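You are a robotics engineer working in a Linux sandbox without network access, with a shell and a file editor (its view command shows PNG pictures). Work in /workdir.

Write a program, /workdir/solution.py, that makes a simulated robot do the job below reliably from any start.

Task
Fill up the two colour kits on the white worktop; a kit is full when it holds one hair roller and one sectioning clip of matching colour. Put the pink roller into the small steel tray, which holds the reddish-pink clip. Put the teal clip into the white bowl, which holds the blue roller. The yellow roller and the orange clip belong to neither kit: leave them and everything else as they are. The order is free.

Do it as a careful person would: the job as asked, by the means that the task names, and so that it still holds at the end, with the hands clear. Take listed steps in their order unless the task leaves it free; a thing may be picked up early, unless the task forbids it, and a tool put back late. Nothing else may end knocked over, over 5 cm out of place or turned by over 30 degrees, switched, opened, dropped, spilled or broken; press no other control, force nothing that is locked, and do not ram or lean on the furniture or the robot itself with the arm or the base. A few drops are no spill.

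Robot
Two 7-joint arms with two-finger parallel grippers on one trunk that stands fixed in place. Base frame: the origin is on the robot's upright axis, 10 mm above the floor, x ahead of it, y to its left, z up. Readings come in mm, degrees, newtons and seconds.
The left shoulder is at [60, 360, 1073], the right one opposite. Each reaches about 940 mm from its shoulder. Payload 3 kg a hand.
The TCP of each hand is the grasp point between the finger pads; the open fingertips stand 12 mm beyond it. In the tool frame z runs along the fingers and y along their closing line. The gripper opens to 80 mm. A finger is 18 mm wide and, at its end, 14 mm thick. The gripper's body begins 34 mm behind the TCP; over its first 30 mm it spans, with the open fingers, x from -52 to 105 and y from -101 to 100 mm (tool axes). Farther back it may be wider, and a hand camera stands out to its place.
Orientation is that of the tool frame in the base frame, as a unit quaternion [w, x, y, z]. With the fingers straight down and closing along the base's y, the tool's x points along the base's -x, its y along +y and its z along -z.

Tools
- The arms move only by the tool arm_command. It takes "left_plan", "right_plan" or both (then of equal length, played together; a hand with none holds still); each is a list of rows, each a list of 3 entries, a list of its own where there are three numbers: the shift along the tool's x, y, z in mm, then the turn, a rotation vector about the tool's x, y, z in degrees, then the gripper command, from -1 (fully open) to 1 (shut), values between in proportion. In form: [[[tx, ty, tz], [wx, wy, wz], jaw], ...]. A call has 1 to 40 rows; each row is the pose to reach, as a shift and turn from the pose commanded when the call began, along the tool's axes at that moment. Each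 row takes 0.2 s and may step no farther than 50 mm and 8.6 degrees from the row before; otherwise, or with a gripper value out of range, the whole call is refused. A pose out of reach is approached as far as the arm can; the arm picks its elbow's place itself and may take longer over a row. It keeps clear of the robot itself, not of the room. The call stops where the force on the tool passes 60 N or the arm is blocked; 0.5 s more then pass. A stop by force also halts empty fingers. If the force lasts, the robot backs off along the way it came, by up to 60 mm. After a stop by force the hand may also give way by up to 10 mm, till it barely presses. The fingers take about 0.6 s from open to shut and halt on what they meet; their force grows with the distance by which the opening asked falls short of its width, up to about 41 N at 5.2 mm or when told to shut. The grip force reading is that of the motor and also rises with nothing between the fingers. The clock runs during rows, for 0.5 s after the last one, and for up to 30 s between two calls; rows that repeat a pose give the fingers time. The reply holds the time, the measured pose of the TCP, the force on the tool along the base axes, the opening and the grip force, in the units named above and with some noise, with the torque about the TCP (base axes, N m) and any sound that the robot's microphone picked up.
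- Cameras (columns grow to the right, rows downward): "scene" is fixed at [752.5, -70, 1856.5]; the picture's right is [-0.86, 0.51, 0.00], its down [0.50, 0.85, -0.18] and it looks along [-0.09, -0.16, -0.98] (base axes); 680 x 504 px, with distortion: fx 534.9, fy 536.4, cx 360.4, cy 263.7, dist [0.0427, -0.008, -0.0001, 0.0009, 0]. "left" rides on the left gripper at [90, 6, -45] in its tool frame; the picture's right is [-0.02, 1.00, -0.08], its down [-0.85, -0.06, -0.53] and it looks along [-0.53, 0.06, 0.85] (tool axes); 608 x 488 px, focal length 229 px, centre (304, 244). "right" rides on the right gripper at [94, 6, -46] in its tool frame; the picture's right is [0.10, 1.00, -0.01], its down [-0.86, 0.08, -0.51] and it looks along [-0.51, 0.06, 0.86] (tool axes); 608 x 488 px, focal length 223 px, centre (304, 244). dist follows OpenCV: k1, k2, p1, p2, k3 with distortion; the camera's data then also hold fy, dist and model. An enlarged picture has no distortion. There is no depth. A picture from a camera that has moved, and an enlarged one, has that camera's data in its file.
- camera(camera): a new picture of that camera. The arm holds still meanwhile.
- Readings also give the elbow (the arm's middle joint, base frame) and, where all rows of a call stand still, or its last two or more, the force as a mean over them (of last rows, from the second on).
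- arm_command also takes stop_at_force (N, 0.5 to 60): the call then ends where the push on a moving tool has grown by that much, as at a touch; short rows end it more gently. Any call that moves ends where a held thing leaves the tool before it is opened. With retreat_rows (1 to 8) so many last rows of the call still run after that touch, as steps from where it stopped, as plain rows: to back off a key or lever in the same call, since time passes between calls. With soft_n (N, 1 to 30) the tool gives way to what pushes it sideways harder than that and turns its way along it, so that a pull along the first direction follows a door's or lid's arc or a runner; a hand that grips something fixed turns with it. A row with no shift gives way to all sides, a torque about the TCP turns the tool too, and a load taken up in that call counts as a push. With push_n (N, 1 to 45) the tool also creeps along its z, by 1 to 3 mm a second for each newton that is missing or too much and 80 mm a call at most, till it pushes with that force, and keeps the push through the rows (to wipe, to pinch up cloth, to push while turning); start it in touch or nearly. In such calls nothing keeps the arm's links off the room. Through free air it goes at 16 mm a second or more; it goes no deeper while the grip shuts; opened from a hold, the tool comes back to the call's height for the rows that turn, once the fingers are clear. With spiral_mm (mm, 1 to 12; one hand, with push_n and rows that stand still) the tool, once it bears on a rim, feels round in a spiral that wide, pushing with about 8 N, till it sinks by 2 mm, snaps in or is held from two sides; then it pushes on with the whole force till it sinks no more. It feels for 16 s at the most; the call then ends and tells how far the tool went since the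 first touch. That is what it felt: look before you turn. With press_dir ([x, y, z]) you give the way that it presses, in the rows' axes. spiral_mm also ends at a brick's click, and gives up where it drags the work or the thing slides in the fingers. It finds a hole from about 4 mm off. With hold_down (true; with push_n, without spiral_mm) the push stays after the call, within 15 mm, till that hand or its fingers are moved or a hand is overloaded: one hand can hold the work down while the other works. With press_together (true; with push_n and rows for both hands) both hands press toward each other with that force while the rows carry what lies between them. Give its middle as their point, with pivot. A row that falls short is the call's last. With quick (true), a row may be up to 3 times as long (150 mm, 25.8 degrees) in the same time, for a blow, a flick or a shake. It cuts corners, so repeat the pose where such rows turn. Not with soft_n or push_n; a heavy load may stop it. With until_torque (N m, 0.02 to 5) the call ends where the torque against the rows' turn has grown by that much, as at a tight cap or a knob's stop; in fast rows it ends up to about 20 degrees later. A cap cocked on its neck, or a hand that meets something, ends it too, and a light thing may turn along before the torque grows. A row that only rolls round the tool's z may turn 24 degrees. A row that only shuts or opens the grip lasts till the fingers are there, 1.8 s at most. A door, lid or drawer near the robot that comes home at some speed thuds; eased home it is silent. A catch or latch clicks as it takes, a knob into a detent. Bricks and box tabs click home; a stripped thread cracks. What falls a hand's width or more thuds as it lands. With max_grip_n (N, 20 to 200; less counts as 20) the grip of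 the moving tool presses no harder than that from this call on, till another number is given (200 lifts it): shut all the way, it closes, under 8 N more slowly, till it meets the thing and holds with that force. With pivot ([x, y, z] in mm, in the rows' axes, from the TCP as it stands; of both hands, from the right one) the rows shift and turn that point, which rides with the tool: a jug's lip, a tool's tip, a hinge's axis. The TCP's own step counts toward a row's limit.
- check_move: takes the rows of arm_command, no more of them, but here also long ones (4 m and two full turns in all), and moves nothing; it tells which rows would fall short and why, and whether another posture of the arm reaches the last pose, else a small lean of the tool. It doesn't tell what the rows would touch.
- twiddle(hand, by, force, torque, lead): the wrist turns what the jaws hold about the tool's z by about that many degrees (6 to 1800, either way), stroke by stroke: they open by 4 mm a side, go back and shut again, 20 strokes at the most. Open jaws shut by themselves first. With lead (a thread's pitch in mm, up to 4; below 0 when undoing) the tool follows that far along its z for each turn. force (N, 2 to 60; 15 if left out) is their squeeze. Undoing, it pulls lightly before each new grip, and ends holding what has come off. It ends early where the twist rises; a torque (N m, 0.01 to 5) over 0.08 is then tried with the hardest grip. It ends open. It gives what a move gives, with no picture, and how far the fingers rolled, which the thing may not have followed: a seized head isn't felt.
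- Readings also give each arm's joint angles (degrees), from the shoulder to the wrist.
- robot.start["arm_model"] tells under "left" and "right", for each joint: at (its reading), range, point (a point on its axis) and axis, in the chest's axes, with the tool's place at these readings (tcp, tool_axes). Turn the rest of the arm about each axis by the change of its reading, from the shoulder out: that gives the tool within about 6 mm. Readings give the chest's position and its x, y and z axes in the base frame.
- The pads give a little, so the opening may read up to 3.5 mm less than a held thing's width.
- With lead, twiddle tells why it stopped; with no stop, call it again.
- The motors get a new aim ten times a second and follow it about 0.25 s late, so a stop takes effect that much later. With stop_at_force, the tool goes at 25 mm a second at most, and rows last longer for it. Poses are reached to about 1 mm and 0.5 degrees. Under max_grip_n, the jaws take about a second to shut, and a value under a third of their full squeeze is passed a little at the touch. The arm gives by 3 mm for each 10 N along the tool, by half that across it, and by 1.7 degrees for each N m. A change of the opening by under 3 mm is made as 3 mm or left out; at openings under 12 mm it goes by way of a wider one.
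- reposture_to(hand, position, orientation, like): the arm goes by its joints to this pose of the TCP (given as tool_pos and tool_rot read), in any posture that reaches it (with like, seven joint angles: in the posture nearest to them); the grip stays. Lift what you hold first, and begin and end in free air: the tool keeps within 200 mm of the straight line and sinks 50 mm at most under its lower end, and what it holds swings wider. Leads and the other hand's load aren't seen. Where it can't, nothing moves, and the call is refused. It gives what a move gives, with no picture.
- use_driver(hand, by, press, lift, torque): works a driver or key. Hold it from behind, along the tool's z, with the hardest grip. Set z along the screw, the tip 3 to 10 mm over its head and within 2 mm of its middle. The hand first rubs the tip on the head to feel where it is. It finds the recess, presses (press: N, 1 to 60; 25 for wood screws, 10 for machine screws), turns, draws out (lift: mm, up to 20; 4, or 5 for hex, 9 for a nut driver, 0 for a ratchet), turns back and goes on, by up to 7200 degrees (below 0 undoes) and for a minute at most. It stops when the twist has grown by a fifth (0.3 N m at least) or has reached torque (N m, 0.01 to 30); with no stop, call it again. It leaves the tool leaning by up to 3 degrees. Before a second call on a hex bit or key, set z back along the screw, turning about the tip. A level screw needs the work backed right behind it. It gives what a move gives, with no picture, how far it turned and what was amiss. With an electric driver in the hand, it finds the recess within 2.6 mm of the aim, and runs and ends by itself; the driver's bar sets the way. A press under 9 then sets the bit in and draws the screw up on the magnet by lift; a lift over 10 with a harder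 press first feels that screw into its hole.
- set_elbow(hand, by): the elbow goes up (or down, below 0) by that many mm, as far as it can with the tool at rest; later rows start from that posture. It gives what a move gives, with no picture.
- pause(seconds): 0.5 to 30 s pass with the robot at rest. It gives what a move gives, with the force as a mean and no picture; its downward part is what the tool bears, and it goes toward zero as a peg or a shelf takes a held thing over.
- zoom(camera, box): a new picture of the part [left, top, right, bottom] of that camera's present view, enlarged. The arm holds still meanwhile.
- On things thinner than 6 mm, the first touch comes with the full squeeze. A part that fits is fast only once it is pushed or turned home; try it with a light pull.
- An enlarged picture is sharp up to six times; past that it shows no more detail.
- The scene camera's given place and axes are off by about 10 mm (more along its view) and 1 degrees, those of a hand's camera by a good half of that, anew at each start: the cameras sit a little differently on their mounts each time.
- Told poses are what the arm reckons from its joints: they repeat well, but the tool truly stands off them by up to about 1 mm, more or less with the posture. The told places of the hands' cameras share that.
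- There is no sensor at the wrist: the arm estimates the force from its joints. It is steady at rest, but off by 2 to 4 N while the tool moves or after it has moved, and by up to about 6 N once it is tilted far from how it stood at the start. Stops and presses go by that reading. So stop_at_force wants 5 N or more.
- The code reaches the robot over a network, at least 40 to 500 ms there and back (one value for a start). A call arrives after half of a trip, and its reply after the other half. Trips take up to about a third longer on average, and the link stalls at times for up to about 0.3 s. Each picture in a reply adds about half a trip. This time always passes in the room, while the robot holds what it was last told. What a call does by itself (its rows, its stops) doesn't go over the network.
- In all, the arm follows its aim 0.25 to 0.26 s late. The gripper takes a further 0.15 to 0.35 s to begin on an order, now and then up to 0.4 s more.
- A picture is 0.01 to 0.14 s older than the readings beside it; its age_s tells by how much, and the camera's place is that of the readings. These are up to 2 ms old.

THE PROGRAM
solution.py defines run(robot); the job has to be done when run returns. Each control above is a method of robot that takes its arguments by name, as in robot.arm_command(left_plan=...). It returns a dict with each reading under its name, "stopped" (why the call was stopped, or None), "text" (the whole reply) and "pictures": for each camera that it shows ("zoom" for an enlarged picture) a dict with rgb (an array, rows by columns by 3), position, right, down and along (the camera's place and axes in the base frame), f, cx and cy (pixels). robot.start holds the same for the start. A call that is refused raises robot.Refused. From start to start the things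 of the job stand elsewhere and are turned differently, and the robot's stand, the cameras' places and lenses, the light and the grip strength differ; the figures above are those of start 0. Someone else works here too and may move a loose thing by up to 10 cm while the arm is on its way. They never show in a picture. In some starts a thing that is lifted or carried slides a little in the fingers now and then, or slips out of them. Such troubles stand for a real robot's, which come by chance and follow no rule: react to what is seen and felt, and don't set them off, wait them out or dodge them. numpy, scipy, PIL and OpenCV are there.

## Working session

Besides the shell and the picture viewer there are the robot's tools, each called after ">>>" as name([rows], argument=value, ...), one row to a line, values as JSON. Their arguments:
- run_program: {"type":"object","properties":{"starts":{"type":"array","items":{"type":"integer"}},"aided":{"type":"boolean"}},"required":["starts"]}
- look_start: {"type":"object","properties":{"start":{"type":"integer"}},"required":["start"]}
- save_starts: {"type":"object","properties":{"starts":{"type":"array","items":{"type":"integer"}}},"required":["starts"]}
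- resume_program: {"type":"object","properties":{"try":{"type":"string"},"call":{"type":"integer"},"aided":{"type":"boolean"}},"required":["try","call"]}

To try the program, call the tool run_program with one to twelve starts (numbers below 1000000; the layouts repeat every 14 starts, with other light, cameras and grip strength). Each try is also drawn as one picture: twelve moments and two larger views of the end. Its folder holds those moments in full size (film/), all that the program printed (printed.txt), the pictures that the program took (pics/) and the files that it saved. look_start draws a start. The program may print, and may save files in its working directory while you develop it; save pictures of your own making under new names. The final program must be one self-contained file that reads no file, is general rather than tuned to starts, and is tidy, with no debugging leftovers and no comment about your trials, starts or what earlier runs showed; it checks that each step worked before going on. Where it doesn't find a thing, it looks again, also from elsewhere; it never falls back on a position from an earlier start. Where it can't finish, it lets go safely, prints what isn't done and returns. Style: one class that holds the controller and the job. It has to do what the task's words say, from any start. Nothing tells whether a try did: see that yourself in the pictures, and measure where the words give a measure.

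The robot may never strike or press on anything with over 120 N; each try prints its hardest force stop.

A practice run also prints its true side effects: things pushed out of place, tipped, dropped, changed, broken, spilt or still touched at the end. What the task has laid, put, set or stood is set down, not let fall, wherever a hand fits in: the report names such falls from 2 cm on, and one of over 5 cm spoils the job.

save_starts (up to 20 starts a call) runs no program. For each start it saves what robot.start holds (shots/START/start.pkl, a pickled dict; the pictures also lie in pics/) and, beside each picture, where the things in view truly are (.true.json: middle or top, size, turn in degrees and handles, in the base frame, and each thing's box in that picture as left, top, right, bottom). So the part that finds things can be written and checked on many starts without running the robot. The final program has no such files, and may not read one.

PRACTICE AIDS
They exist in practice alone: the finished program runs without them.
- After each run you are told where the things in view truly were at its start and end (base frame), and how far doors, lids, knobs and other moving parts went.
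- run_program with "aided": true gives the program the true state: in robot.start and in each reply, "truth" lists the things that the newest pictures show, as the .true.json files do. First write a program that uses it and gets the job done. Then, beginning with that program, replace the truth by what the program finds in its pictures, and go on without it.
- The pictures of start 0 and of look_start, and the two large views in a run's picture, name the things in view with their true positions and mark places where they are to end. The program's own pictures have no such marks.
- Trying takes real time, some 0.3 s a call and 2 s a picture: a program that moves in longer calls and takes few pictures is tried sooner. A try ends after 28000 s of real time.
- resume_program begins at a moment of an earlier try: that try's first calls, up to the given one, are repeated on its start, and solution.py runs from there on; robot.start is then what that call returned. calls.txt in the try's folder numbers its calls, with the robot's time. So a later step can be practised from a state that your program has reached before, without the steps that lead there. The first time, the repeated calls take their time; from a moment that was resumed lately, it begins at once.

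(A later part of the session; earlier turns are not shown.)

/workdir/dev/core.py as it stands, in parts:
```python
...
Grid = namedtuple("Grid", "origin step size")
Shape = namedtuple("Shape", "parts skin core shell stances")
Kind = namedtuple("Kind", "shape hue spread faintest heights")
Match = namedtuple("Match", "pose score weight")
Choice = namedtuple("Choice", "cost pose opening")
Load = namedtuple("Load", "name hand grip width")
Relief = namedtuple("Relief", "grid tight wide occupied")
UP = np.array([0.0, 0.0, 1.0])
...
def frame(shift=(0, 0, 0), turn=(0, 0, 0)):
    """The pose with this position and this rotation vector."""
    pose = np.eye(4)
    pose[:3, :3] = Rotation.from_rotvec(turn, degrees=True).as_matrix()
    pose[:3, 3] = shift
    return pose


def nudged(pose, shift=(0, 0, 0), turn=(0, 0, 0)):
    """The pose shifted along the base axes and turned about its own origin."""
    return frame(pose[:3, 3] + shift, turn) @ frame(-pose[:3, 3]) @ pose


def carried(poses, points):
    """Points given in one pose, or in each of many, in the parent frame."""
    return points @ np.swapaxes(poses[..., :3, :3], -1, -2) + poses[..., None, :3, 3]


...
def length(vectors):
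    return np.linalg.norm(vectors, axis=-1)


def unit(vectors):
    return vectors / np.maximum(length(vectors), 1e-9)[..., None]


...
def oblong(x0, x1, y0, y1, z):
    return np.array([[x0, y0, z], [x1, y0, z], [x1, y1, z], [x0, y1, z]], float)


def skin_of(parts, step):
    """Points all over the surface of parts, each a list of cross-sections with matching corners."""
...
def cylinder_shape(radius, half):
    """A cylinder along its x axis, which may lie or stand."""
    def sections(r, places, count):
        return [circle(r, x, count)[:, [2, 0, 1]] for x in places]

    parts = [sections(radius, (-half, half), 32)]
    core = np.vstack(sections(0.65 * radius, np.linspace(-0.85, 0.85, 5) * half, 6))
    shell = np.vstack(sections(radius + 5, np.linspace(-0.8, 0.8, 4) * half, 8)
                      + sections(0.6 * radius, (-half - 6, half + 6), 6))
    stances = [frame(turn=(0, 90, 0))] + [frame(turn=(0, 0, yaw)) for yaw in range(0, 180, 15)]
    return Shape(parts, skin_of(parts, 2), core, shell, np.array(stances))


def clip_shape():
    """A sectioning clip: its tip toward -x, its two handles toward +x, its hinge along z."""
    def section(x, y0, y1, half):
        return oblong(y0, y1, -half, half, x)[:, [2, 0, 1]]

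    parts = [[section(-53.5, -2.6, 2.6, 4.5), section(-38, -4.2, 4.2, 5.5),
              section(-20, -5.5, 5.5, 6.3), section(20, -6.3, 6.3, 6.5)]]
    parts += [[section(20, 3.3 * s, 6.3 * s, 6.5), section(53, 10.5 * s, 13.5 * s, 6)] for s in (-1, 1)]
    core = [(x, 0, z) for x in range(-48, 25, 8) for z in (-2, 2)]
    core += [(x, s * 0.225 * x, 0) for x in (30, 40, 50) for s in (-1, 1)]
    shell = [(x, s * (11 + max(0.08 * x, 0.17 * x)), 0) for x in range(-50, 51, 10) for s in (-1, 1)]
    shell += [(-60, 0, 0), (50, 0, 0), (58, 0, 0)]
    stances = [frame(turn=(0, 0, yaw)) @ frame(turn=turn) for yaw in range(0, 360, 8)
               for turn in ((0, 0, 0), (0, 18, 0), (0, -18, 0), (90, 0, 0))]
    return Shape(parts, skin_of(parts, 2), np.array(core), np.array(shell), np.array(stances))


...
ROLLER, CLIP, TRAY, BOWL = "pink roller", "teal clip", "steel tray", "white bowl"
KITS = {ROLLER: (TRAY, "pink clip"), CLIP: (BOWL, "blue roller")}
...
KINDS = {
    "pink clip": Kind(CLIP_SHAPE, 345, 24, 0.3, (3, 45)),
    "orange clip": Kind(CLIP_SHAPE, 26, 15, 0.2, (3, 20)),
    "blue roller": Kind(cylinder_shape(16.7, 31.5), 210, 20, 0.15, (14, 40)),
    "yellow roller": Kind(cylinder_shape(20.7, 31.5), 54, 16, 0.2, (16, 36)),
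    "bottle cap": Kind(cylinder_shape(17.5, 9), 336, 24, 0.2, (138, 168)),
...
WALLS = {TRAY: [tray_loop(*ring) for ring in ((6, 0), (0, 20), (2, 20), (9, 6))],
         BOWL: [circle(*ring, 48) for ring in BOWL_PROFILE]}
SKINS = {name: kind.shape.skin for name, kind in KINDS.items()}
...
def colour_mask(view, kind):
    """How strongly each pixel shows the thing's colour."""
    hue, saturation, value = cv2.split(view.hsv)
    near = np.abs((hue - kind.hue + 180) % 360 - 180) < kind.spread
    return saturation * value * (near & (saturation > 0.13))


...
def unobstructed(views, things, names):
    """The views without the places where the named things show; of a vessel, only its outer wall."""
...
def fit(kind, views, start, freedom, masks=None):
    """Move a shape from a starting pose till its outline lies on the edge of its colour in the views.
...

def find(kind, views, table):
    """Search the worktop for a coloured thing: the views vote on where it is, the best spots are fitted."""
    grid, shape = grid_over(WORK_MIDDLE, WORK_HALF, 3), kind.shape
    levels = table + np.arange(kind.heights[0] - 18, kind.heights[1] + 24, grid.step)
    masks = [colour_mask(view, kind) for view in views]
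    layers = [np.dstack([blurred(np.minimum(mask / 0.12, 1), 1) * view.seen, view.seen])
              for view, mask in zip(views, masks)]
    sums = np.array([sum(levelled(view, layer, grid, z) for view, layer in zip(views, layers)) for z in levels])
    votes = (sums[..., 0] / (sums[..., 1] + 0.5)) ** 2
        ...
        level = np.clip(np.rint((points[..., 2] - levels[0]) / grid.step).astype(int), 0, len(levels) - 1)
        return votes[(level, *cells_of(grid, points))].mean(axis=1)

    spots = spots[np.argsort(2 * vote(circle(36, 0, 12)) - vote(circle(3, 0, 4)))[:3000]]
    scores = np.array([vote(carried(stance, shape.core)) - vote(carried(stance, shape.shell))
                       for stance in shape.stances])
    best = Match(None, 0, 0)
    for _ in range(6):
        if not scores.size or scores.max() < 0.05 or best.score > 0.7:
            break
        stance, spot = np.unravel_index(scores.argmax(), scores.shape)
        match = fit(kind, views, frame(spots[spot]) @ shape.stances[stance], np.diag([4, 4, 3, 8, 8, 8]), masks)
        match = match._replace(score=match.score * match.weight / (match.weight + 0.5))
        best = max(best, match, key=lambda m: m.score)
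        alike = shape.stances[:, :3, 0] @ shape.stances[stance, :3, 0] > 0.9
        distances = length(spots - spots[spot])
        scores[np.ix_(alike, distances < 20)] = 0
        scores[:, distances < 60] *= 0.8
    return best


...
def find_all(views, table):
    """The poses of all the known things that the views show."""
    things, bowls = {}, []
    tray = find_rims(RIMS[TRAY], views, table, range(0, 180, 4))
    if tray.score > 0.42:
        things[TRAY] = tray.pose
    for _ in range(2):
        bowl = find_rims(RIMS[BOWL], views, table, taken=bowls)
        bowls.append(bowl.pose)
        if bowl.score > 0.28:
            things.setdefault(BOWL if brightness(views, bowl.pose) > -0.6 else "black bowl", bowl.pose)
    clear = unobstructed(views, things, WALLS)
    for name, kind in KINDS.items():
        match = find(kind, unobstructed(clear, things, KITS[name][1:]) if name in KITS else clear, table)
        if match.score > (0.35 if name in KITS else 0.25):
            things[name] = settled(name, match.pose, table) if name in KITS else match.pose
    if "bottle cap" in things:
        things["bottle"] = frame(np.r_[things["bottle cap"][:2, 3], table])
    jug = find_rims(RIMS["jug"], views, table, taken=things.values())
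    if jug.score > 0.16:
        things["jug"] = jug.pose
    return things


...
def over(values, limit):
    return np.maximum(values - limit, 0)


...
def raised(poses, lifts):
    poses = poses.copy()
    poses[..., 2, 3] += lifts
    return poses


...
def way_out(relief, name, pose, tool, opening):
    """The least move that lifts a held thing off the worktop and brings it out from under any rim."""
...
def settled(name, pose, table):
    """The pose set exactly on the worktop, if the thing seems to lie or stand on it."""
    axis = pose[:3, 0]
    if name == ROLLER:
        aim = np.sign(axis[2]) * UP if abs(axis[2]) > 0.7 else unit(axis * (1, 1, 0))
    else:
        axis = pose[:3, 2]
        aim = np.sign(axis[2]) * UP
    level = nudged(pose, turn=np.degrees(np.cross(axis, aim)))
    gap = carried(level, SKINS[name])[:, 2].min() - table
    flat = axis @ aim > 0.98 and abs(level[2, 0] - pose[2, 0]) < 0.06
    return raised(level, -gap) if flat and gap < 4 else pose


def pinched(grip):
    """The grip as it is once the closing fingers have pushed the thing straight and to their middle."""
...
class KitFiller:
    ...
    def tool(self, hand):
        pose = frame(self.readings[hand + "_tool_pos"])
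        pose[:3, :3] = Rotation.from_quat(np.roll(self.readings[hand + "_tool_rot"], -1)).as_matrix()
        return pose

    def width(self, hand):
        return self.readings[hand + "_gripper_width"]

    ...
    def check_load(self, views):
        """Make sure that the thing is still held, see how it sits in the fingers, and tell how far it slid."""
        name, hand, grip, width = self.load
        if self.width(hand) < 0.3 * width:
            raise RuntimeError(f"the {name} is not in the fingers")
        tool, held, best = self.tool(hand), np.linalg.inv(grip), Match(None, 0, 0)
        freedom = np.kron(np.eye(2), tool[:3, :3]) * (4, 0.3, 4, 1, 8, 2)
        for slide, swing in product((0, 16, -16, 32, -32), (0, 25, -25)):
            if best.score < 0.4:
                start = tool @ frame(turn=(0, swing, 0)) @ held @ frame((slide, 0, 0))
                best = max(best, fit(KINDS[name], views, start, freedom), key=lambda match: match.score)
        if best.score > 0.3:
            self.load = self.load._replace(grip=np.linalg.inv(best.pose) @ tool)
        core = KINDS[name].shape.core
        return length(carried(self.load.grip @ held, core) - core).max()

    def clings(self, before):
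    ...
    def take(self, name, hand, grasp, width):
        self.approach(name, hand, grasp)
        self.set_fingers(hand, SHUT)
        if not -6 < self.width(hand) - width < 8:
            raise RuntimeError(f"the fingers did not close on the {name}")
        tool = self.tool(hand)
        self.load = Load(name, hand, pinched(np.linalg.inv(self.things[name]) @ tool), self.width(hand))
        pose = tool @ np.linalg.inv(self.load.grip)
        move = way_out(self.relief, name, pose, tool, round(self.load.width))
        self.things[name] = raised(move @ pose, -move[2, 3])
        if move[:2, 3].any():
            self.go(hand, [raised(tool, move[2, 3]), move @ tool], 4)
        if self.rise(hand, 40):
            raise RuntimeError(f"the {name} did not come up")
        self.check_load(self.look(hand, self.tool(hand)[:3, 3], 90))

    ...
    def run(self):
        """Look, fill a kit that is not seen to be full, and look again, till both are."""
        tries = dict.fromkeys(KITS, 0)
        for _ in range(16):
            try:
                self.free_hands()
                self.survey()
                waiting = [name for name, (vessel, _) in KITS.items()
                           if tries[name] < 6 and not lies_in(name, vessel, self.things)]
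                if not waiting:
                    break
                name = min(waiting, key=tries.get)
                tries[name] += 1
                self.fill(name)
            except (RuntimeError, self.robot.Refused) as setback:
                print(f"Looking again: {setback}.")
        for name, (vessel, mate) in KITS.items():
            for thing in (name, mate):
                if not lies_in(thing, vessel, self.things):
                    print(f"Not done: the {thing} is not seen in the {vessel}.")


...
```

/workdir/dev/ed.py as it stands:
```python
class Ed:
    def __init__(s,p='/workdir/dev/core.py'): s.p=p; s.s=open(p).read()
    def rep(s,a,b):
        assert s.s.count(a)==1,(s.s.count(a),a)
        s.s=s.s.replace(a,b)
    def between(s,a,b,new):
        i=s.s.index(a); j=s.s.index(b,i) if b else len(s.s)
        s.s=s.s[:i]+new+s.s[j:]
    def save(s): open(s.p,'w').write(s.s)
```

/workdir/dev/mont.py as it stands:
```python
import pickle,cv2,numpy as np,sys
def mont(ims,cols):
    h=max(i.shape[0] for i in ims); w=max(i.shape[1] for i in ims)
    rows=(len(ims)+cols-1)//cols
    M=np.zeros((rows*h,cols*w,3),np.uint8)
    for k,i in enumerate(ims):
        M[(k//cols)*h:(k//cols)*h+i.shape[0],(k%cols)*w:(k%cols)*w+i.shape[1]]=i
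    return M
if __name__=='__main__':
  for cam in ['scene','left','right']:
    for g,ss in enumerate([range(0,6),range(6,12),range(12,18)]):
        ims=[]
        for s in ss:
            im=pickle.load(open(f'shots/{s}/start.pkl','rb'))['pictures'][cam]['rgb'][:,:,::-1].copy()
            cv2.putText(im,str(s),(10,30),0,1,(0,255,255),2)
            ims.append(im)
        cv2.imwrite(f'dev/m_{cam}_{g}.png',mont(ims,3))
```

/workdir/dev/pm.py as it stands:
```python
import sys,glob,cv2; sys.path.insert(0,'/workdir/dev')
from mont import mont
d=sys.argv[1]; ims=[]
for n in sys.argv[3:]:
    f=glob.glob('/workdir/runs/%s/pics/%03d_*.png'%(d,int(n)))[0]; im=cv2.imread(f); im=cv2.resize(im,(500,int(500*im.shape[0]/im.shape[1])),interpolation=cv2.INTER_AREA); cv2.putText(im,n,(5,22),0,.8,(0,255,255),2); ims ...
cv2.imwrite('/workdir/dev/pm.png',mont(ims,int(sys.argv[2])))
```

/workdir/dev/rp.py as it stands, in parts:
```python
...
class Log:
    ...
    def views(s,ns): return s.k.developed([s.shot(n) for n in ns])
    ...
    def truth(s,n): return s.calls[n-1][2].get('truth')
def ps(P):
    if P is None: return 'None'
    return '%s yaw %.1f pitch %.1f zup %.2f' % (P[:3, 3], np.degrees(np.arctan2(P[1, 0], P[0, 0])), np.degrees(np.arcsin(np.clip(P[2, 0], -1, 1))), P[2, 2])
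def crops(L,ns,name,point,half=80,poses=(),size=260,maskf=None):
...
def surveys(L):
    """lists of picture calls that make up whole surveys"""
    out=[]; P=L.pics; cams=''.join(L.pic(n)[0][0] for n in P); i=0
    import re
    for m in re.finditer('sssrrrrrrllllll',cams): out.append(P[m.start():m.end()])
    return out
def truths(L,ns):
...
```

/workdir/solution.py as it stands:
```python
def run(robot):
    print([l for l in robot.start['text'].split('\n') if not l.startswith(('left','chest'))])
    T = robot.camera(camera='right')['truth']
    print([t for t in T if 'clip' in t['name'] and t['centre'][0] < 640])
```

View /workdir/dev/pm.png

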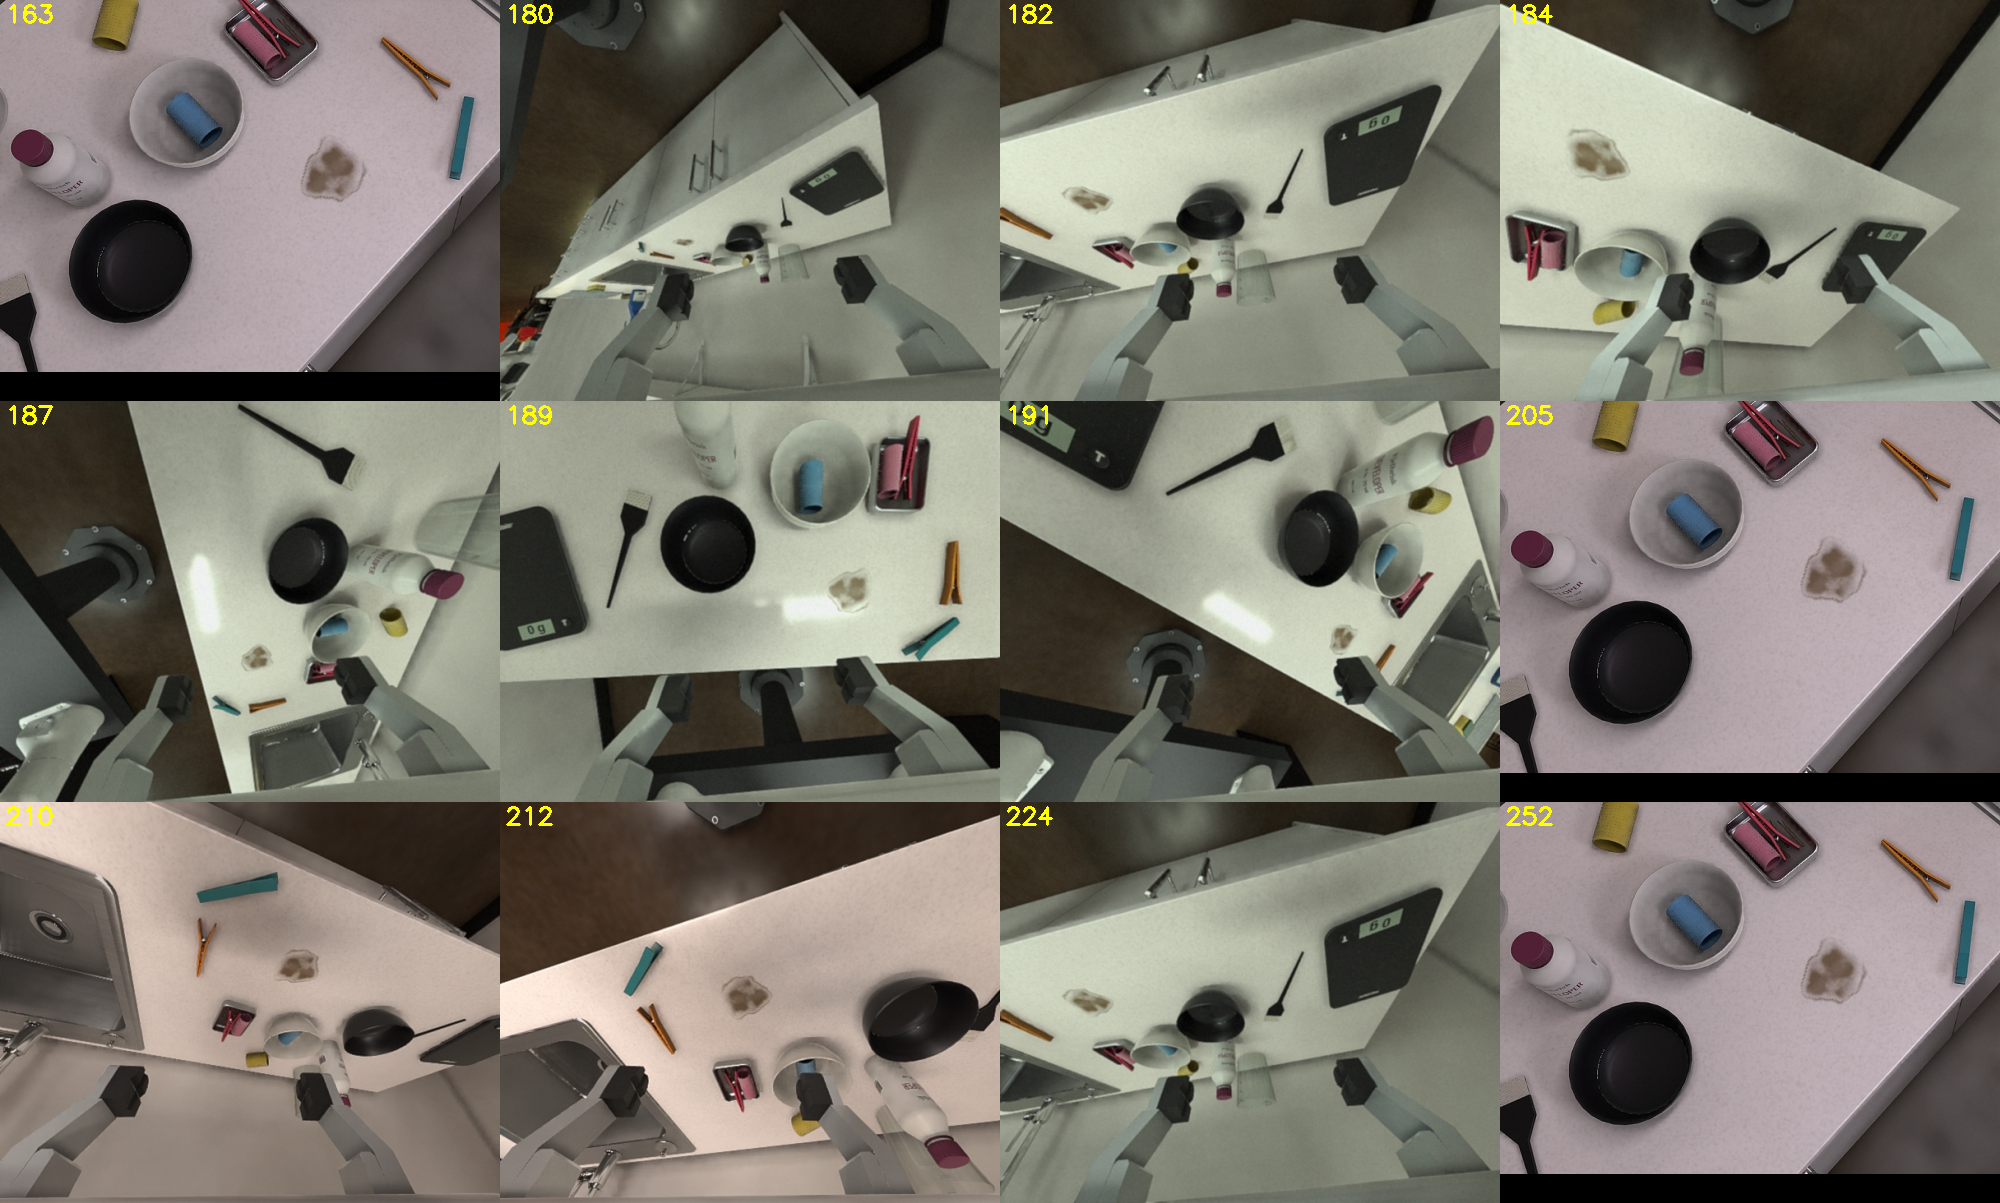

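```bash
cd /workdir && python3 dev/pm.py 021_start150 4 292 337 341 345 338 342 346 360
```

```text
(no output)
```

View /workdir/dev/pm.png

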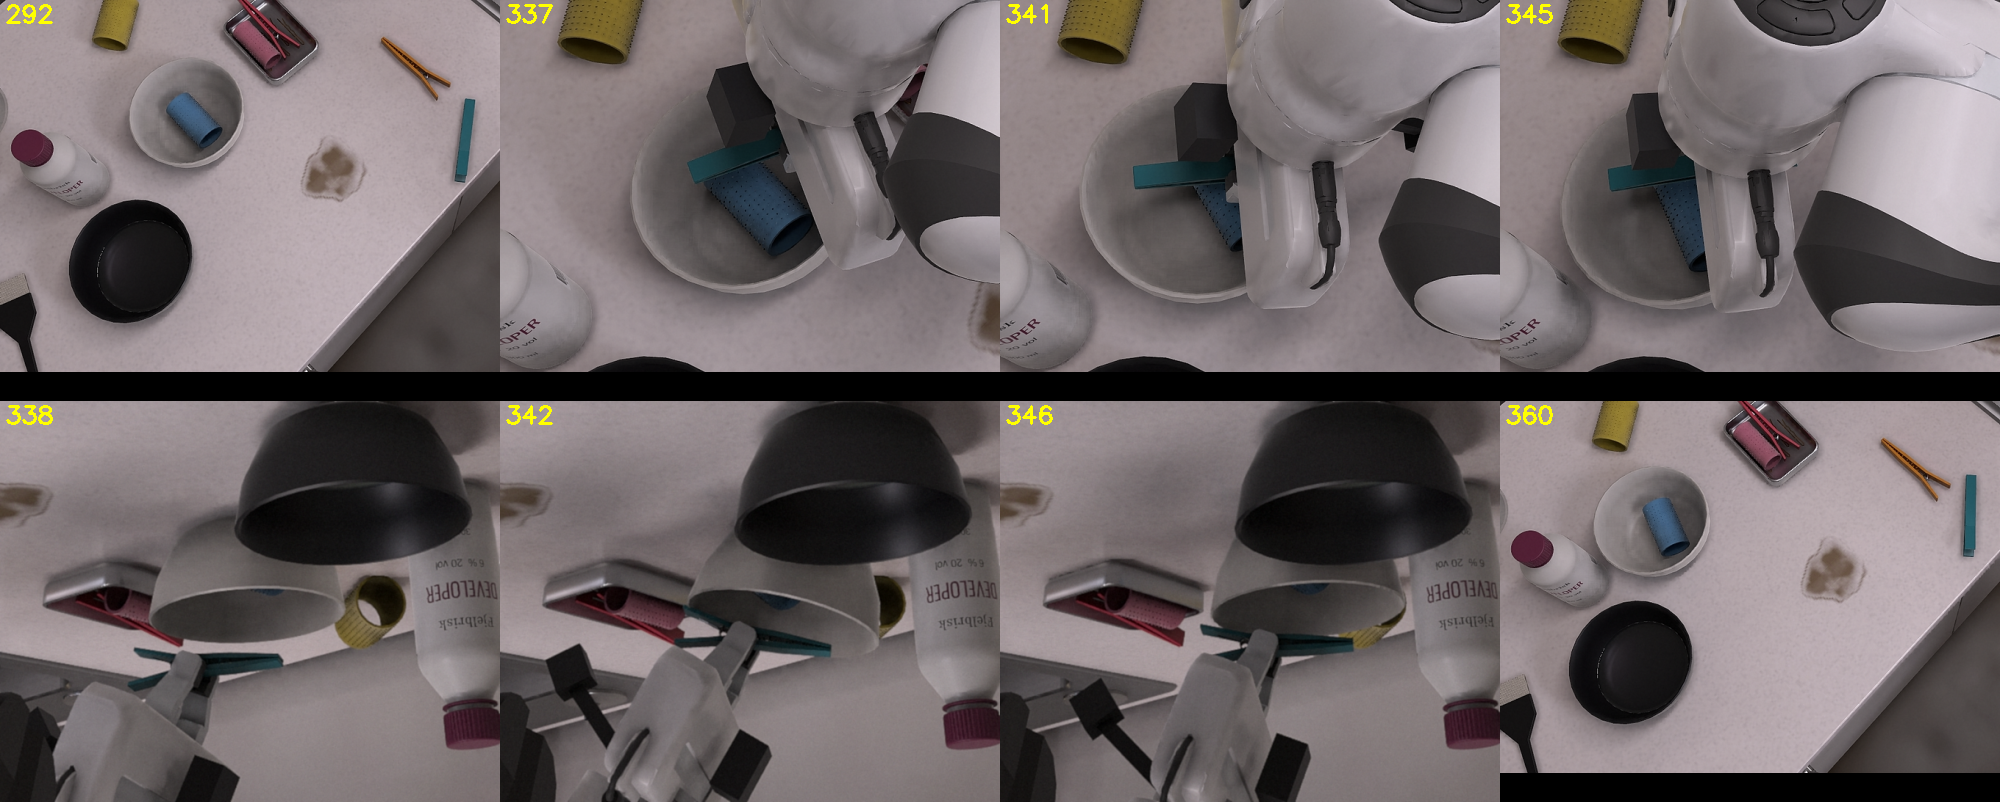

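```bash
cd /workdir && cp dev/core.py dev/core_v1.py && cp dev/core_v1.py solution.py && python3 - <<'E'
import sys; sys.path.insert(0,'dev')
from ed import Ed
e=Ed()
e.rep('''    def section(x, y0, y1, half):
        return oblong(y0, y1, -half, half, x)[:, [2, 0, 1]]

    parts = [[section(-53.5, -2.6, 2.6, 4.5), section(-38, -4.2, 4.2, 5.5),
              section(-20, -5.5, 5.5, 6.3), section(20, -6.3, 6.3, 6.5)]]
    parts += [[section(20, 3.3 * s, 6.3 * s, 6.5), section(53, 10.5 * s, 13.5 * s, 6)] for s in (-1, 1)]
''','''    def section(x, y0, y1):
        return oblong(y0, y1, -6.5, 6.5, x)[:, [2, 0, 1]]

    parts = [[section(x, -y, y) for x, y in ((-53.5, 2.6), (-38, 4.2), (-20, 5.5), (20, 6.3))]]
    parts += [[section(20, 3.3 * s, 6.3 * s), section(53, 10.5 * s, 13.5 * s)] for s in (-1, 1)]
''')
e.rep('''    stances = [frame(turn=(0, 0, yaw)) @ frame(turn=turn) for yaw in range(0, 360, 8)
               for turn in ((0, 0, 0), (0, 18, 0), (0, -18, 0), (90, 0, 0))]
    return Shape(parts, skin_of(parts, 2), np.array(core), np.array(shell), np.array(stances))
''','''    stances = [frame(turn=(0, 0, yaw)) @ frame(turn=(0, slope, 0))
               for yaw in range(0, 360, 8) for slope in (0, 18, -18, 36, -36)]
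    return Shape(parts, skin_of(parts, 2), np.array(core), np.array(shell), np.array(stances), (0, 90))
''')
e.rep("core, shell, np.array(stances))","core, shell, np.array(stances), (0,))")
e.rep('"parts skin core shell stances"','"parts skin core shell stances rolls"')
e.rep('"name hand grip width"','"name hand grip width home"')
e.rep('''def find(kind, views, table):''','''def evidence(match):
    """A match's score, marked down where little of the thing is in sight."""
    return match.score * match.weight / (match.weight + 0.5)


def find(kind, views, table):''')
e.rep('''best.score > 0.7:
            break
        stance, spot = np.unravel_index(scores.argmax(), scores.shape)
        match = fit(kind, views, frame(spots[spot]) @ shape.stances[stance], np.diag([4, 4, 3, 8, 8, 8]), masks)
        match = match._replace(score=match.score * match.weight / (match.weight + 0.5))
        best = max(best, match, key=lambda m: m.score)
''','''evidence(best) > 0.7:
            break
        stance, spot = np.unravel_index(scores.argmax(), scores.shape)
        pose = frame(spots[spot]) @ shape.stances[stance]
        for roll in shape.rolls:
            match = fit(kind, views, pose @ frame(turn=(roll, 0, 0)), np.diag([4, 4, 3, 8, 8, 8]), masks)
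            best, pose = max(best, match, key=evidence), match.pose
''')
e.rep("if match.score > (0.35 if name in KITS else 0.25):","if evidence(match) > (0.35 if name in KITS else 0.25):")
e.rep('''    """The pose set exactly on the worktop, if the thing seems to lie or stand on it."""
    axis = pose[:3, 0]
    if name == ROLLER:
        aim = np.sign(axis[2]) * UP if abs(axis[2]) > 0.7 else unit(axis * (1, 1, 0))
    else:
        axis = pose[:3, 2]
        aim = np.sign(axis[2]) * UP
    level = nudged(pose, turn=np.degrees(np.cross(axis, aim)))
    gap = carried(level, SKINS[name])[:, 2].min() - table
    flat = axis @ aim > 0.98 and abs(level[2, 0] - pose[2, 0]) < 0.06
''','''    """The pose set exactly on the worktop, if the thing seems to rest on it with one of its faces."""
    if name == ROLLER:
        faces = [(1, 0, 0), (-1, 0, 0), -pose[2, :3] * (0, 1, 1)]
    else:
        faces = [(0, 0, 1), (0, 0, -1), (-0.1, 1, 0), (-0.1, -1, 0)]
    underside = min(unit(np.array(faces)) @ pose[:3, :3].T, key=lambda normal: normal[2])
    level = nudged(pose, turn=np.degrees(np.cross(UP, underside)))
    gap = carried(level, SKINS[name])[:, 2].min() - table
    flat = underside[2] < -0.98 and abs(level[2, 0] - pose[2, 0]) < 0.06
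''')
e.rep('''        name, hand, grip, width = self.load
        if self.width(hand) < 0.3 * width:''','''        name, hand, grip, width, _ = self.load
        if self.width(hand) < 0.3 * width:''')
e.rep('''        tool, held, best = self.tool(hand), np.linalg.inv(grip), Match(None, 0, 0)
''','''        kind, tool, held, best = KINDS[name], self.tool(hand), np.linalg.inv(grip), Match(None, 0, 0)
''')
e.rep('''        for slide, swing in product((0, 16, -16, 32, -32), (0, 25, -25)):
            if best.score < 0.4:
                start = tool @ frame(turn=(0, swing, 0)) @ held @ frame((slide, 0, 0))
                best = max(best, fit(KINDS[name], views, start, freedom), key=lambda match: match.score)
        if best.score > 0.3:
            self.load = self.load._replace(grip=np.linalg.inv(best.pose) @ tool)
        core = KINDS[name].shape.core
        return length(carried(self.load.grip @ held, core) - core).max()
''','''        for slide, swing, roll in product((0, 16, -16, 32, -32), (0, 25, -25), kind.shape.rolls):
            if evidence(best) < 0.42:
                start = tool @ frame(turn=(0, swing, 0)) @ held @ frame((slide, 0, 0), (roll, 0, 0))
                best = max(best, fit(kind, views, start, freedom), key=evidence)
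        if best.score > 0.5 and evidence(best) > 0.3:
            self.load = self.load._replace(grip=np.linalg.inv(best.pose) @ tool)
        return length(carried(self.load.grip @ held, kind.shape.core) - kind.shape.core).max()
''')
e.rep('''        name, hand, grip, width = self.load
        now, =''','''        name, hand, grip, width, _ = self.load
        now, =''')
e.rep('''        self.load = Load(name, hand, pinched(np.linalg.inv(self.things[name]) @ tool), self.width(hand))
        pose = tool @ np.linalg.inv(self.load.grip)
        move = way_out(self.relief, name, pose, tool, round(self.load.width))
        self.things[name] = raised(move @ pose, -move[2, 3])
''','''        grip = pinched(np.linalg.inv(self.things[name]) @ tool)
        move = way_out(self.relief, name, tool @ np.linalg.inv(grip), tool, round(self.width(hand)))
        self.load = Load(name, hand, grip, self.width(hand), raised(move @ tool, -move[2, 3]))
''')
e.rep('''        name, hand, grip, width = self.load
        home = self.things[name] @ grip
''','''        name, hand, grip, width, home = self.load
        foot = carried(home @ np.linalg.inv(grip), SKINS[name])[:, 2].min()
        home = raised(home, over(self.table, foot))
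''')
e.rep("for _ in range(16):","for _ in range(22):")
e.rep("tries[name] < 6","tries[name] < 9")
e.save()
E
cat > dev/refind.py <<'E'
import sys,time; sys.path.insert(0,'/workdir/dev')
from rp import *
for d in sys.argv[1:]:
    L=Log(d)
    for i,ns in enumerate(surveys(L)):
        if i>=len(L.S): break
        L.k.tints=L.S[i-1][3] if i else dict.fromkeys(L.k.tints,0)
        V=L.views(ns); th=L.S[i][0]; T=truths(L,ns); o=[]
        clear=unobstructed(V,th,WALLS)
        for name in (CLIP,'pink clip'):
            t=time.process_time(); m=find(KINDS[name],unobstructed(clear,th,KITS[name][1:]) if name in KITS else clear,L.table)
            P=settled(name,m.pose,L.table) if name in KITS else m.pose; tr=T.get(name)
            o.append('%s %.2f zup %.2f pitch %.0f %s (%.1fs)'%(name[:4],evidence(m),abs(P[2,2]),np.degrees(np.arcsin(P[2,0])),'err %s dyaw %.0f tilt %d'%(P[:3,3]-tr['centre'],(np.degrees(np.arctan2(P[1,0],P[0,0]))-tr['yaw']+180)%360-180,tr['tilt']) if tr else '',time.process_time()-t))
        print(d[-12:],i,' | '.join(o),flush=True)
E
cat > dev/reload.py <<'E'
import sys,time; sys.path.insert(0,'/workdir/dev')
from rp import *
f0=core.fit; R=[]
def f(*a,**k): m=f0(*a,**k); R.append(m); return m
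core.fit=f
for d in sys.argv[1:]:
    L=Log(d); o=[]; first={}
    for kind,n,load,th,_,nv in L.E:
        if kind!='check_load': continue
        V=L.views(range(n-nv+1,n+1)); L.k.load=Load(*load[:4],None); R.clear()
        s=L.k.check_load(V); b=max(R,key=evidence)
        o.append('%s %.2f/%.1f/e%.2f n%d s%.0f'%(load[0][5],b.score,b.weight,evidence(b),len(R),s))
    print(d[-12:],' | '.join(o),flush=True)
E
(python3 dev/refind.py runs/023_start150 runs/017_start1[468] runs/017_start2[23] > /tmp/a.txt 2>&1 &  python3 dev/reload.py runs/023_start150 runs/017_* runs/018_* runs/013_* > /tmp/b.txt 2>&1; wait); cat /tmp/a.txt /tmp/b.txt
```

```text
023_start150 0 teal 0.75 zup 0.00 pitch 6 err [ 0.   0.1 -0.5] dyaw 0 tilt 90 (1.5s) | pink 0.53 zup 0.99 pitch -9 err [-0.6 -0.9  0.4] dyaw 1 tilt 11 (3.0s)
023_start150 1 teal 0.76 zup 0.00 pitch 6 err [ 0.1  0.2 -0.5] dyaw 0 tilt 90 (1.5s) | pink 0.53 zup 0.99 pitch -9 err [-0.7 -0.8  0.8] dyaw 1 tilt 11 (2.9s)
023_start150 2 teal 0.81 zup 0.06 pitch 2 err [ 0.1 -0.8  0.4] dyaw -0 tilt 90 (2.0s) | pink 0.53 zup 0.99 pitch -9 err [-0.4 -0.8  0.3] dyaw 1 tilt 11 (3.0s)
/017_start14 0 teal 0.72 zup 1.00 pitch -0 err [-1.5  0.6 -0.7] dyaw -1 tilt 1 (1.4s) | pink 0.72 zup 0.99 pitch -8 err [-1.5  1.8  2.2] dyaw -1 tilt 11 (2.1s)
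/017_start14 1 teal 0.72 zup 1.00 pitch -0 err [-1.5  0.6 -0.7] dyaw -0 tilt 1 (1.4s) | pink 0.54 zup 0.98 pitch -10 err [-1.5  1.3  0.3] dyaw 1 tilt 11 (3.1s)
/017_start14 2 teal 0.77 zup 1.00 pitch 1 err [-1.7  0.5  0.4] dyaw -1 tilt 1 (2.7s) | pink 0.53 zup 0.98 pitch -10 err [-1.4  1.1  0.1] dyaw 1 tilt 11 (2.9s)
/017_start16 0 teal 0.73 zup 1.00 pitch 0 err [ 0.8  0.  -0.4] dyaw -0 tilt 1 (1.4s) | pink 0.76 zup 0.98 pitch -9 err [-1.4  1.4  1.4] dyaw 0 tilt 11 (2.1s)
/017_start16 1 teal 0.75 zup 1.00 pitch 0 err [ 0.7 -0.1 -0.4] dyaw -0 tilt 1 (1.3s) | pink 0.52 zup 0.99 pitch -10 err [-1.1  0.2  0.5] dyaw 1 tilt 11 (3.0s)
/017_start16 2 teal 0.76 zup 1.00 pitch 0 err [ 0.7 -0.  -0.4] dyaw 0 tilt 1 (1.3s) | pink 0.53 zup 0.99 pitch -9 err [-1.   0.4  0.4] dyaw 1 tilt 11 (3.0s)
/017_start16 3 teal 0.82 zup 0.92 pitch 23 err [ 1.  -0.2 -0.5] dyaw 0 tilt 23 (1.8s) | pink 0.53 zup 0.99 pitch -10 err [-1.2  0.3  0.2] dyaw 1 tilt 11 (3.1s)
/017_start18 0 teal 0.79 zup 1.00 pitch -0 err [-1.1  1.6  0.2] dyaw -0 tilt 1 (1.4s) | pink 0.78 zup 0.98 pitch -8 err [-1.1  1.1  2.8] dyaw -0 tilt 11 (2.1s)
/017_start18 1 teal 0.77 zup 1.00 pitch 0 err [-1.1  1.4  0.2] dyaw -0 tilt 1 (1.4s) | pink 0.54 zup 0.99 pitch -9 err [-1.7  0.1  1.9] dyaw 1 tilt 11 (3.0s)
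/017_start18 2 teal 0.83 zup 1.00 pitch -0 err [1.3 0.6 0.2] dyaw -0 tilt 1 (1.9s) | pink 0.53 zup 0.99 pitch -9 err [-1.5  0.1  2. ] dyaw 1 tilt 11 (3.0s)
/017_start22 0 teal 0.74 zup 1.00 pitch 0 err [ 0.3  0.7 -0.6] dyaw -0 tilt 1 (1.3s) | pink 0.66 zup 0.99 pitch -7 err [-0.8  0.7  3.1] dyaw -1 tilt 11 (3.0s)
/017_start22 1 teal 0.73 zup 1.00 pitch 0 err [ 0.1  0.6 -0.6] dyaw -0 tilt 1 (1.3s) | pink 0.47 zup 0.98 pitch -9 err [-0.7 -0.4  1.1] dyaw 1 tilt 11 (3.0s)
/017_start22 2 teal 0.81 zup 0.99 pitch -0 err [ 1.4 -0.1  0.2] dyaw -0 tilt 1 (1.8s) | pink 0.49 zup 0.98 pitch -8 err [-0.9 -0.4  1.8] dyaw 1 tilt 11 (3.1s)
/017_start23 0 teal 0.77 zup 1.00 pitch -0 err [0.3 0.7 0.2] dyaw 0 tilt 1 (1.3s) | pink 0.73 zup 0.97 pitch -8 err [-0.9  0.5  2.2] dyaw 0 tilt 11 (2.8s)
/017_start23 1 teal 0.75 zup 1.00 pitch 0 err [0.4 0.8 0.2] dyaw 0 tilt 1 (1.4s) | pink 0.52 zup 0.99 pitch -9 err [-1.2  0.   0.9] dyaw 1 tilt 11 (2.9s)
/017_start23 2 teal 0.76 zup 1.00 pitch -0 err [0.3 0.9 0.2] dyaw -0 tilt 1 (1.3s) | pink 0.53 zup 0.99 pitch -9 err [-1.2 -0.1  0.4] dyaw 1 tilt 11 (3.0s)
/017_start23 3 teal 0.80 zup 1.00 pitch -0 err [ 1.1 -0.4  0.6] dyaw -1 tilt 1 (1.8s) | pink 0.52 zup 0.99 pitch -9 err [-1.3  0.   1. ] dyaw 1 tilt 11 (3.0s)
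023_start150 c 0.82/0.8/e0.51 n2 s18 | c 0.84/1.2/e0.59 n6 s30 | c 0.78/1.2/e0.55 n2 s34 | c 0.61/1.5/e0.46 n12 s33 | c 0.76/1.3/e0.55 n2 s18
/017_start14 r 0.97/1.4/e0.72 n1 s3 | r 0.83/1.1/e0.56 n1 s4 | r 0.70/1.1/e0.48 n1 s2 | c 0.84/1.5/e0.63 n1 s1 | c 0.88/1.3/e0.64 n1 s3 | c 0.82/1.3/e0.59 n1 s0
/017_start16 r 0.98/1.1/e0.67 n1 s2 | r 0.97/0.8/e0.60 n1 s4 | r 0.76/0.8/e0.46 n1 s2 | c 0.85/1.1/e0.58 n1 s2 | c 0.94/1.5/e0.70 n1 s1 | c 0.93/1.4/e0.69 n1 s1
/017_start18 r 0.99/1.2/e0.70 n1 s4 | r 0.98/0.9/e0.62 n1 s3 | r 0.75/0.7/e0.43 n13 s4 | c 0.82/1.3/e0.59 n1 s1 | c 0.87/1.3/e0.63 n1 s1 | c 0.73/1.3/e0.53 n1 s1
/017_start19 r 0.87/1.0/e0.58 n1 s5 | r 0.72/1.0/e0.49 n1 s2 | r 0.73/0.9/e0.48 n5 s19 | c 0.89/0.7/e0.51 n1 s3 | c 0.87/1.1/e0.59 n1 s3 | c 0.89/1.1/e0.61 n1 s1
/017_start22 r 0.99/1.1/e0.68 n1 s3 | r 0.97/0.9/e0.63 n1 s3 | r 0.84/1.0/e0.55 n1 s2 | c 0.88/1.2/e0.62 n1 s1 | c 0.87/1.3/e0.63 n1 s1 | c 0.92/1.4/e0.68 n1 s1
/017_start23 r 0.89/1.3/e0.64 n1 s2 | r 0.96/0.9/e0.62 n1 s3 | r 0.84/0.8/e0.53 n1 s3 | c 0.83/1.2/e0.59 n1 s1 | c 0.85/1.3/e0.62 n1 s1 | c 0.87/1.3/e0.63 n1 s0
/017_start24 r 0.99/0.7/e0.57 n1 s6 | r 0.88/1.1/e0.61 n1 s4 | r 0.75/1.1/e0.51 n1 s2 | c 0.69/0.9/e0.45 n1 s2 | c 0.84/1.3/e0.61 n1 s4 | c 0.82/1.3/e0.59 n1 s0
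/017_start26 r 0.86/1.0/e0.58 n1 s1 | r 0.85/1.3/e0.62 n1 s5 | r 0.72/1.3/e0.52 n1 s4 | c 0.91/1.4/e0.67 n1 s1 | c 0.80/0.7/e0.48 n1 s3 | c 0.86/0.8/e0.52 n1 s3
/018_start15 r 0.99/1.1/e0.68 n1 s3 | c 0.90/1.0/e0.60 n1 s1 | c 0.91/1.1/e0.62 n1 s2 | r 0.89/1.2/e0.63 n1 s1 | r 0.93/0.9/e0.59 n1 s4 | c 0.89/1.0/e0.60 n1 s0 | c 0.93/1.1/e0.64 n1 s3 | c 0.95/1.1/e0.65 n1 s1 | r 0.91/1.2/e0.64 n1 s1 | r 0.92/0.7/e0.55 n1 s1 | r 0.76/1.0/e0.51 n1 s3
/018_start21 r 0.93/1.3/e0.68 n1 s2 | r 0.82/1.2/e0.58 n1 s3 | c 0.87/1.0/e0.57 n1 s1 | c 0.86/1.0/e0.57 n1 s4 | r 0.96/1.3/e0.70 n1 s2 | r 0.85/1.2/e0.60 n1 s3 | r 0.70/1.2/e0.49 n1 s1 | c 0.86/1.0/e0.57 n1 s1 | c 0.95/1.0/e0.63 n1 s2 | c 0.94/1.0/e0.64 n1 s2
/013_start10 r 0.98/1.3/e0.71 n1 s4 | r 0.94/1.1/e0.65 n1 s3 | r 0.80/1.2/e0.56 n1 s1 | c 0.58/1.0/e0.39 n30 s4 | c 0.80/1.3/e0.58 n1 s3 | c 0.78/1.3/e0.56 n1 s1
/013_start12 r 0.99/1.2/e0.70 n1 s4 | r 0.98/0.9/e0.62 n1 s3 | r 0.75/0.8/e0.47 n1 s2 | c 0.95/1.2/e0.68 n1 s1 | c 0.84/0.7/e0.50 n1 s4 | c 0.89/0.7/e0.52 n1 s2
/013_start13 r 0.68/1.1/e0.47 n1 s3 | r 0.81/1.2/e0.56 n1 s3 | r 0.74/1.2/e0.52 n1 s2 | c 0.87/1.2/e0.61 n1 s2 | c 0.88/1.4/e0.65 n1 s1 | c 0.81/1.3/e0.58 n1 s0
s/013_start6 r 0.90/1.0/e0.61 n1 s2 | r 0.98/0.8/e0.61 n1 s3 | r 0.68/0.9/e0.44 n4 s2 | c 0.85/1.2/e0.60 n1 s3 | c 0.87/1.2/e0.62 n1 s1 | c 0.88/1.2/e0.63 n1 s1
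s/013_start7 r 0.87/1.3/e0.63 n1 s2 | r 0.90/1.2/e0.63 n1 s6 | r 0.70/1.3/e0.51 n1 s3 | c 0.74/0.9/e0.49 n1 s0 | c 0.96/1.0/e0.64 n1 s2 | c 0.89/1.0/e0.59 n1 s1
```

```bash
cd /workdir && cat > dev/reload2.py <<'E'
import sys,time; sys.path.insert(0,'/workdir/dev')
from rp import *
rng=np.random.default_rng(int(sys.argv[1])); out=[]
for d in sys.argv[2:]:
    L=Log(d)
    for kind,n,load,th,_,nv in L.E:
        if kind!='check_load': continue
        V=L.views(range(n-nv+1,n+1)); name,hand,grip=load[:3]; K=KINDS[name]; tool=L.k.tool(hand)
        fr=np.kron(np.eye(2), tool[:3, :3]) * (4, 0.3, 4, 1, 8, 2); masks=[colour_mask(v,K) for v in V]
        m0=fit(K,V,tool@np.linalg.inv(grip),fr,masks); true=np.linalg.inv(tool)@m0.pose
        ends=np.array([[-30,0,0],[30,0,0]])
        for rep in range(3):
            pert=frame((rng.uniform(-12,12),0,rng.uniform(-5,5)),(0,rng.uniform(-22,22),0))@true if rep else np.linalg.inv(grip)
            C=[]
            for slide,swing,roll in product((0,16,-16),(0,25,-25),K.shape.rolls):
                m=fit(K,V,tool@frame(turn=(0,swing,0))@pert@frame((slide,0,0),(roll,0,0)),fr,masks)
                C.append((m.score,m.weight,length(carried(m.pose,ends)-carried(m0.pose,ends)).max(),roll,length(carried(m.pose,ends)-carried(tool@pert,ends)).max()))
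            out.append((d,n,name,rep,length(carried(pert,ends)-carried(true,ends)).max(),np.array(C)))
pickle.dump(out,open('/tmp/rl%s.pkl'%sys.argv[1],'wb'))
E
(OMP_NUM_THREADS=1 python3 dev/reload2.py 0 runs/017_* & OMP_NUM_THREADS=1 python3 dev/reload2.py 1 runs/018_* runs/013_*; wait); cat > dev/rl3.py <<'E'
import pickle,numpy as np
D=pickle.load(open('/tmp/rl0.pkl','rb'))+pickle.load(open('/tmp/rl1.pkl','rb'))
def rule(C,e0,stop,acc,pen):
    b=None;be=0
    for s,w,err,roll,mv in C:
        e=s*w/(w+.5); k=e-pen*mv
        if b is None or k>be: b,be=(s,e,err,roll),k
        if stop(b[0],b[1]): break
    return b[2]+10*(b[3]>0) if acc(b[0],b[1]) else e0
R={'e.42':(lambda s,e:e>.42,lambda s,e:s>.5 and e>.3),'sure55':(lambda s,e:s>.55 and e>.3,)*2,'sure65':(lambda s,e:s>.65 and e>.3,lambda s,e:s>.5 and e>.3),'sure7':(lambda s,e:s>.7 and e>.4,lambda s,e:s>.5 and e>.3),'e.55':(lambda s,e:e>.55,lambda s,e:s>.5 and e>.3),'all':(lambda s,e:False,lambda s,e:s>.5 and e>.3)}
for n,(st,ac) in R.items():
  for pen in (0,.005,.01):
    o=[]
    for name in ('pink roller','teal clip'):
        for pert in (0,1):
            E=np.array([rule(C,e0,st,ac,pen) for d,_,nm,rep,e0,C in D if nm==name and (rep>0)==pert])
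            o.append('%s%d n%d >6:%d >12:%d max %.0f'%(name[5],pert,len(E),(E>6).sum(),(E>12).sum(),E.max()))
    print(n,pen,' | '.join(o))
E
python3 dev/rl3.py
```

```text
e.42 0 r0 n50 >6:1 >12:1 max 19 | r1 n100 >6:1 >12:1 max 31 | c0 n49 >6:0 >12:0 max 0 | c1 n98 >6:2 >12:0 max 6
e.42 0.005 r0 n50 >6:1 >12:1 max 19 | r1 n100 >6:1 >12:1 max 31 | c0 n49 >6:0 >12:0 max 0 | c1 n98 >6:2 >12:0 max 6
e.42 0.01 r0 n50 >6:0 >12:0 max 2 | r1 n100 >6:2 >12:2 max 31 | c0 n49 >6:0 >12:0 max 0 | c1 n98 >6:2 >12:0 max 6
sure55 0 r0 n50 >6:1 >12:1 max 24 | r1 n100 >6:4 >12:3 max 31 | c0 n49 >6:0 >12:0 max 0 | c1 n98 >6:4 >12:0 max 12
sure55 0.005 r0 n50 >6:1 >12:1 max 19 | r1 n100 >6:4 >12:3 max 31 | c0 n49 >6:0 >12:0 max 0 | c1 n98 >6:4 >12:0 max 12
sure55 0.01 r0 n50 >6:0 >12:0 max 2 | r1 n100 >6:5 >12:4 max 31 | c0 n49 >6:0 >12:0 max 0 | c1 n98 >6:4 >12:0 max 12
sure65 0 r0 n50 >6:1 >12:1 max 19 | r1 n100 >6:1 >12:1 max 31 | c0 n49 >6:0 >12:0 max 0 | c1 n98 >6:2 >12:0 max 6
sure65 0.005 r0 n50 >6:1 >12:1 max 19 | r1 n100 >6:1 >12:1 max 31 | c0 n49 >6:0 >12:0 max 0 | c1 n98 >6:2 >12:0 max 6
sure65 0.01 r0 n50 >6:0 >12:0 max 2 | r1 n100 >6:2 >12:2 max 31 | c0 n49 >6:0 >12:0 max 0 | c1 n98 >6:2 >12:0 max 6
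sure7 0 r0 n50 >6:1 >12:1 max 19 | r1 n100 >6:1 >12:1 max 31 | c0 n49 >6:0 >12:0 max 1 | c1 n98 >6:2 >12:0 max 6
sure7 0.005 r0 n50 >6:1 >12:1 max 19 | r1 n100 >6:1 >12:1 max 31 | c0 n49 >6:0 >12:0 max 1 | c1 n98 >6:2 >12:0 max 6
sure7 0.01 r0 n50 >6:0 >12:0 max 2 | r1 n100 >6:2 >12:2 max 31 | c0 n49 >6:0 >12:0 max 0 | c1 n98 >6:2 >12:0 max 6
e.55 0 r0 n50 >6:2 >12:2 max 19 | r1 n100 >6:2 >12:1 max 16 | c0 n49 >6:0 >12:0 max 5 | c1 n98 >6:2 >12:0 max 6
e.55 0.005 r0 n50 >6:1 >12:1 max 19 | r1 n100 >6:2 >12:1 max 16 | c0 n49 >6:0 >12:0 max 5 | c1 n98 >6:2 >12:0 max 8
e.55 0.01 r0 n50 >6:0 >12:0 max 2 | r1 n100 >6:3 >12:2 max 16 | c0 n49 >6:0 >12:0 max 5 | c1 n98 >6:3 >12:0 max 8
all 0 r0 n50 >6:3 >12:3 max 19 | r1 n100 >6:3 >12:2 max 16 | c0 n49 >6:0 >12:0 max 5 | c1 n98 >6:2 >12:0 max 6
all 0.005 r0 n50 >6:1 >12:1 max 19 | r1 n100 >6:3 >12:2 max 16 | c0 n49 >6:0 >12:0 max 5 | c1 n98 >6:3 >12:1 max 16
all 0.01 r0 n50 >6:0 >12:0 max 2 | r1 n100 >6:5 >12:3 max 16 | c0 n49 >6:0 >12:0 max 5 | c1 n98 >6:4 >12:1 max 16
```

```bash
cd /workdir && cat > dev/ov.py <<'E'
import sys; sys.path.insert(0,'/workdir/dev')
from rp import *
L=Log('017_start19'); ims=[]
for kind,n,load,th,_,nv in [e for e in L.E if e[0]=='check_load'][1:3]:
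    ns=list(range(n-nv+1,n+1)); V=L.views(ns); L.k.load=Load(*load[:4],None); tool=L.k.tool(load[1])
    L.k.check_load(V); P=tool@np.linalg.inv(L.k.load.grip); P0=tool@np.linalg.inv(load[2])
    print(ps(P0),'->',ps(P),[t for t in L.truth(n) if t['name'].startswith('small')])
    ims+=crops(L,ns,ROLLER,P[:3,3],70,[(ROLLER,P),(ROLLER,P0)],size=300,maskf=lambda v,k:(colour_mask(v,k)>0.05).astype(np.float32))
cv2.imwrite('/workdir/dev/pm.png',mont(ims,3))
E
python3 dev/ov.py
```

```text
[747.1 -42.8 991.3] yaw 21.9 pitch -24.9 zup -0.82 -> [747.1 -43.2 991.9] yaw 21.1 pitch -21.5 zup -0.85 [{'name': 'small hair roller', 'centre': [747.0, -43.0, 990.0], 'size': [63.0, 27.0, 27.0], 'yaw': 24.0, 'tilt': 40, 'foot_top_z': [962.0, 1017.0]}]
[747.4 -42.7 966.1] yaw 21.9 pitch -24.9 zup -0.82 -> [749.4 -42.7 972.9] yaw 21.0 pitch 0.6 zup -0.93 [{'name': 'small hair roller', 'centre': [747.0, -43.0, 964.0], 'size': [63.0, 27.0, 27.0], 'yaw': 25.0, 'tilt': 41, 'foot_top_z': [935.0, 993.0]}]
```

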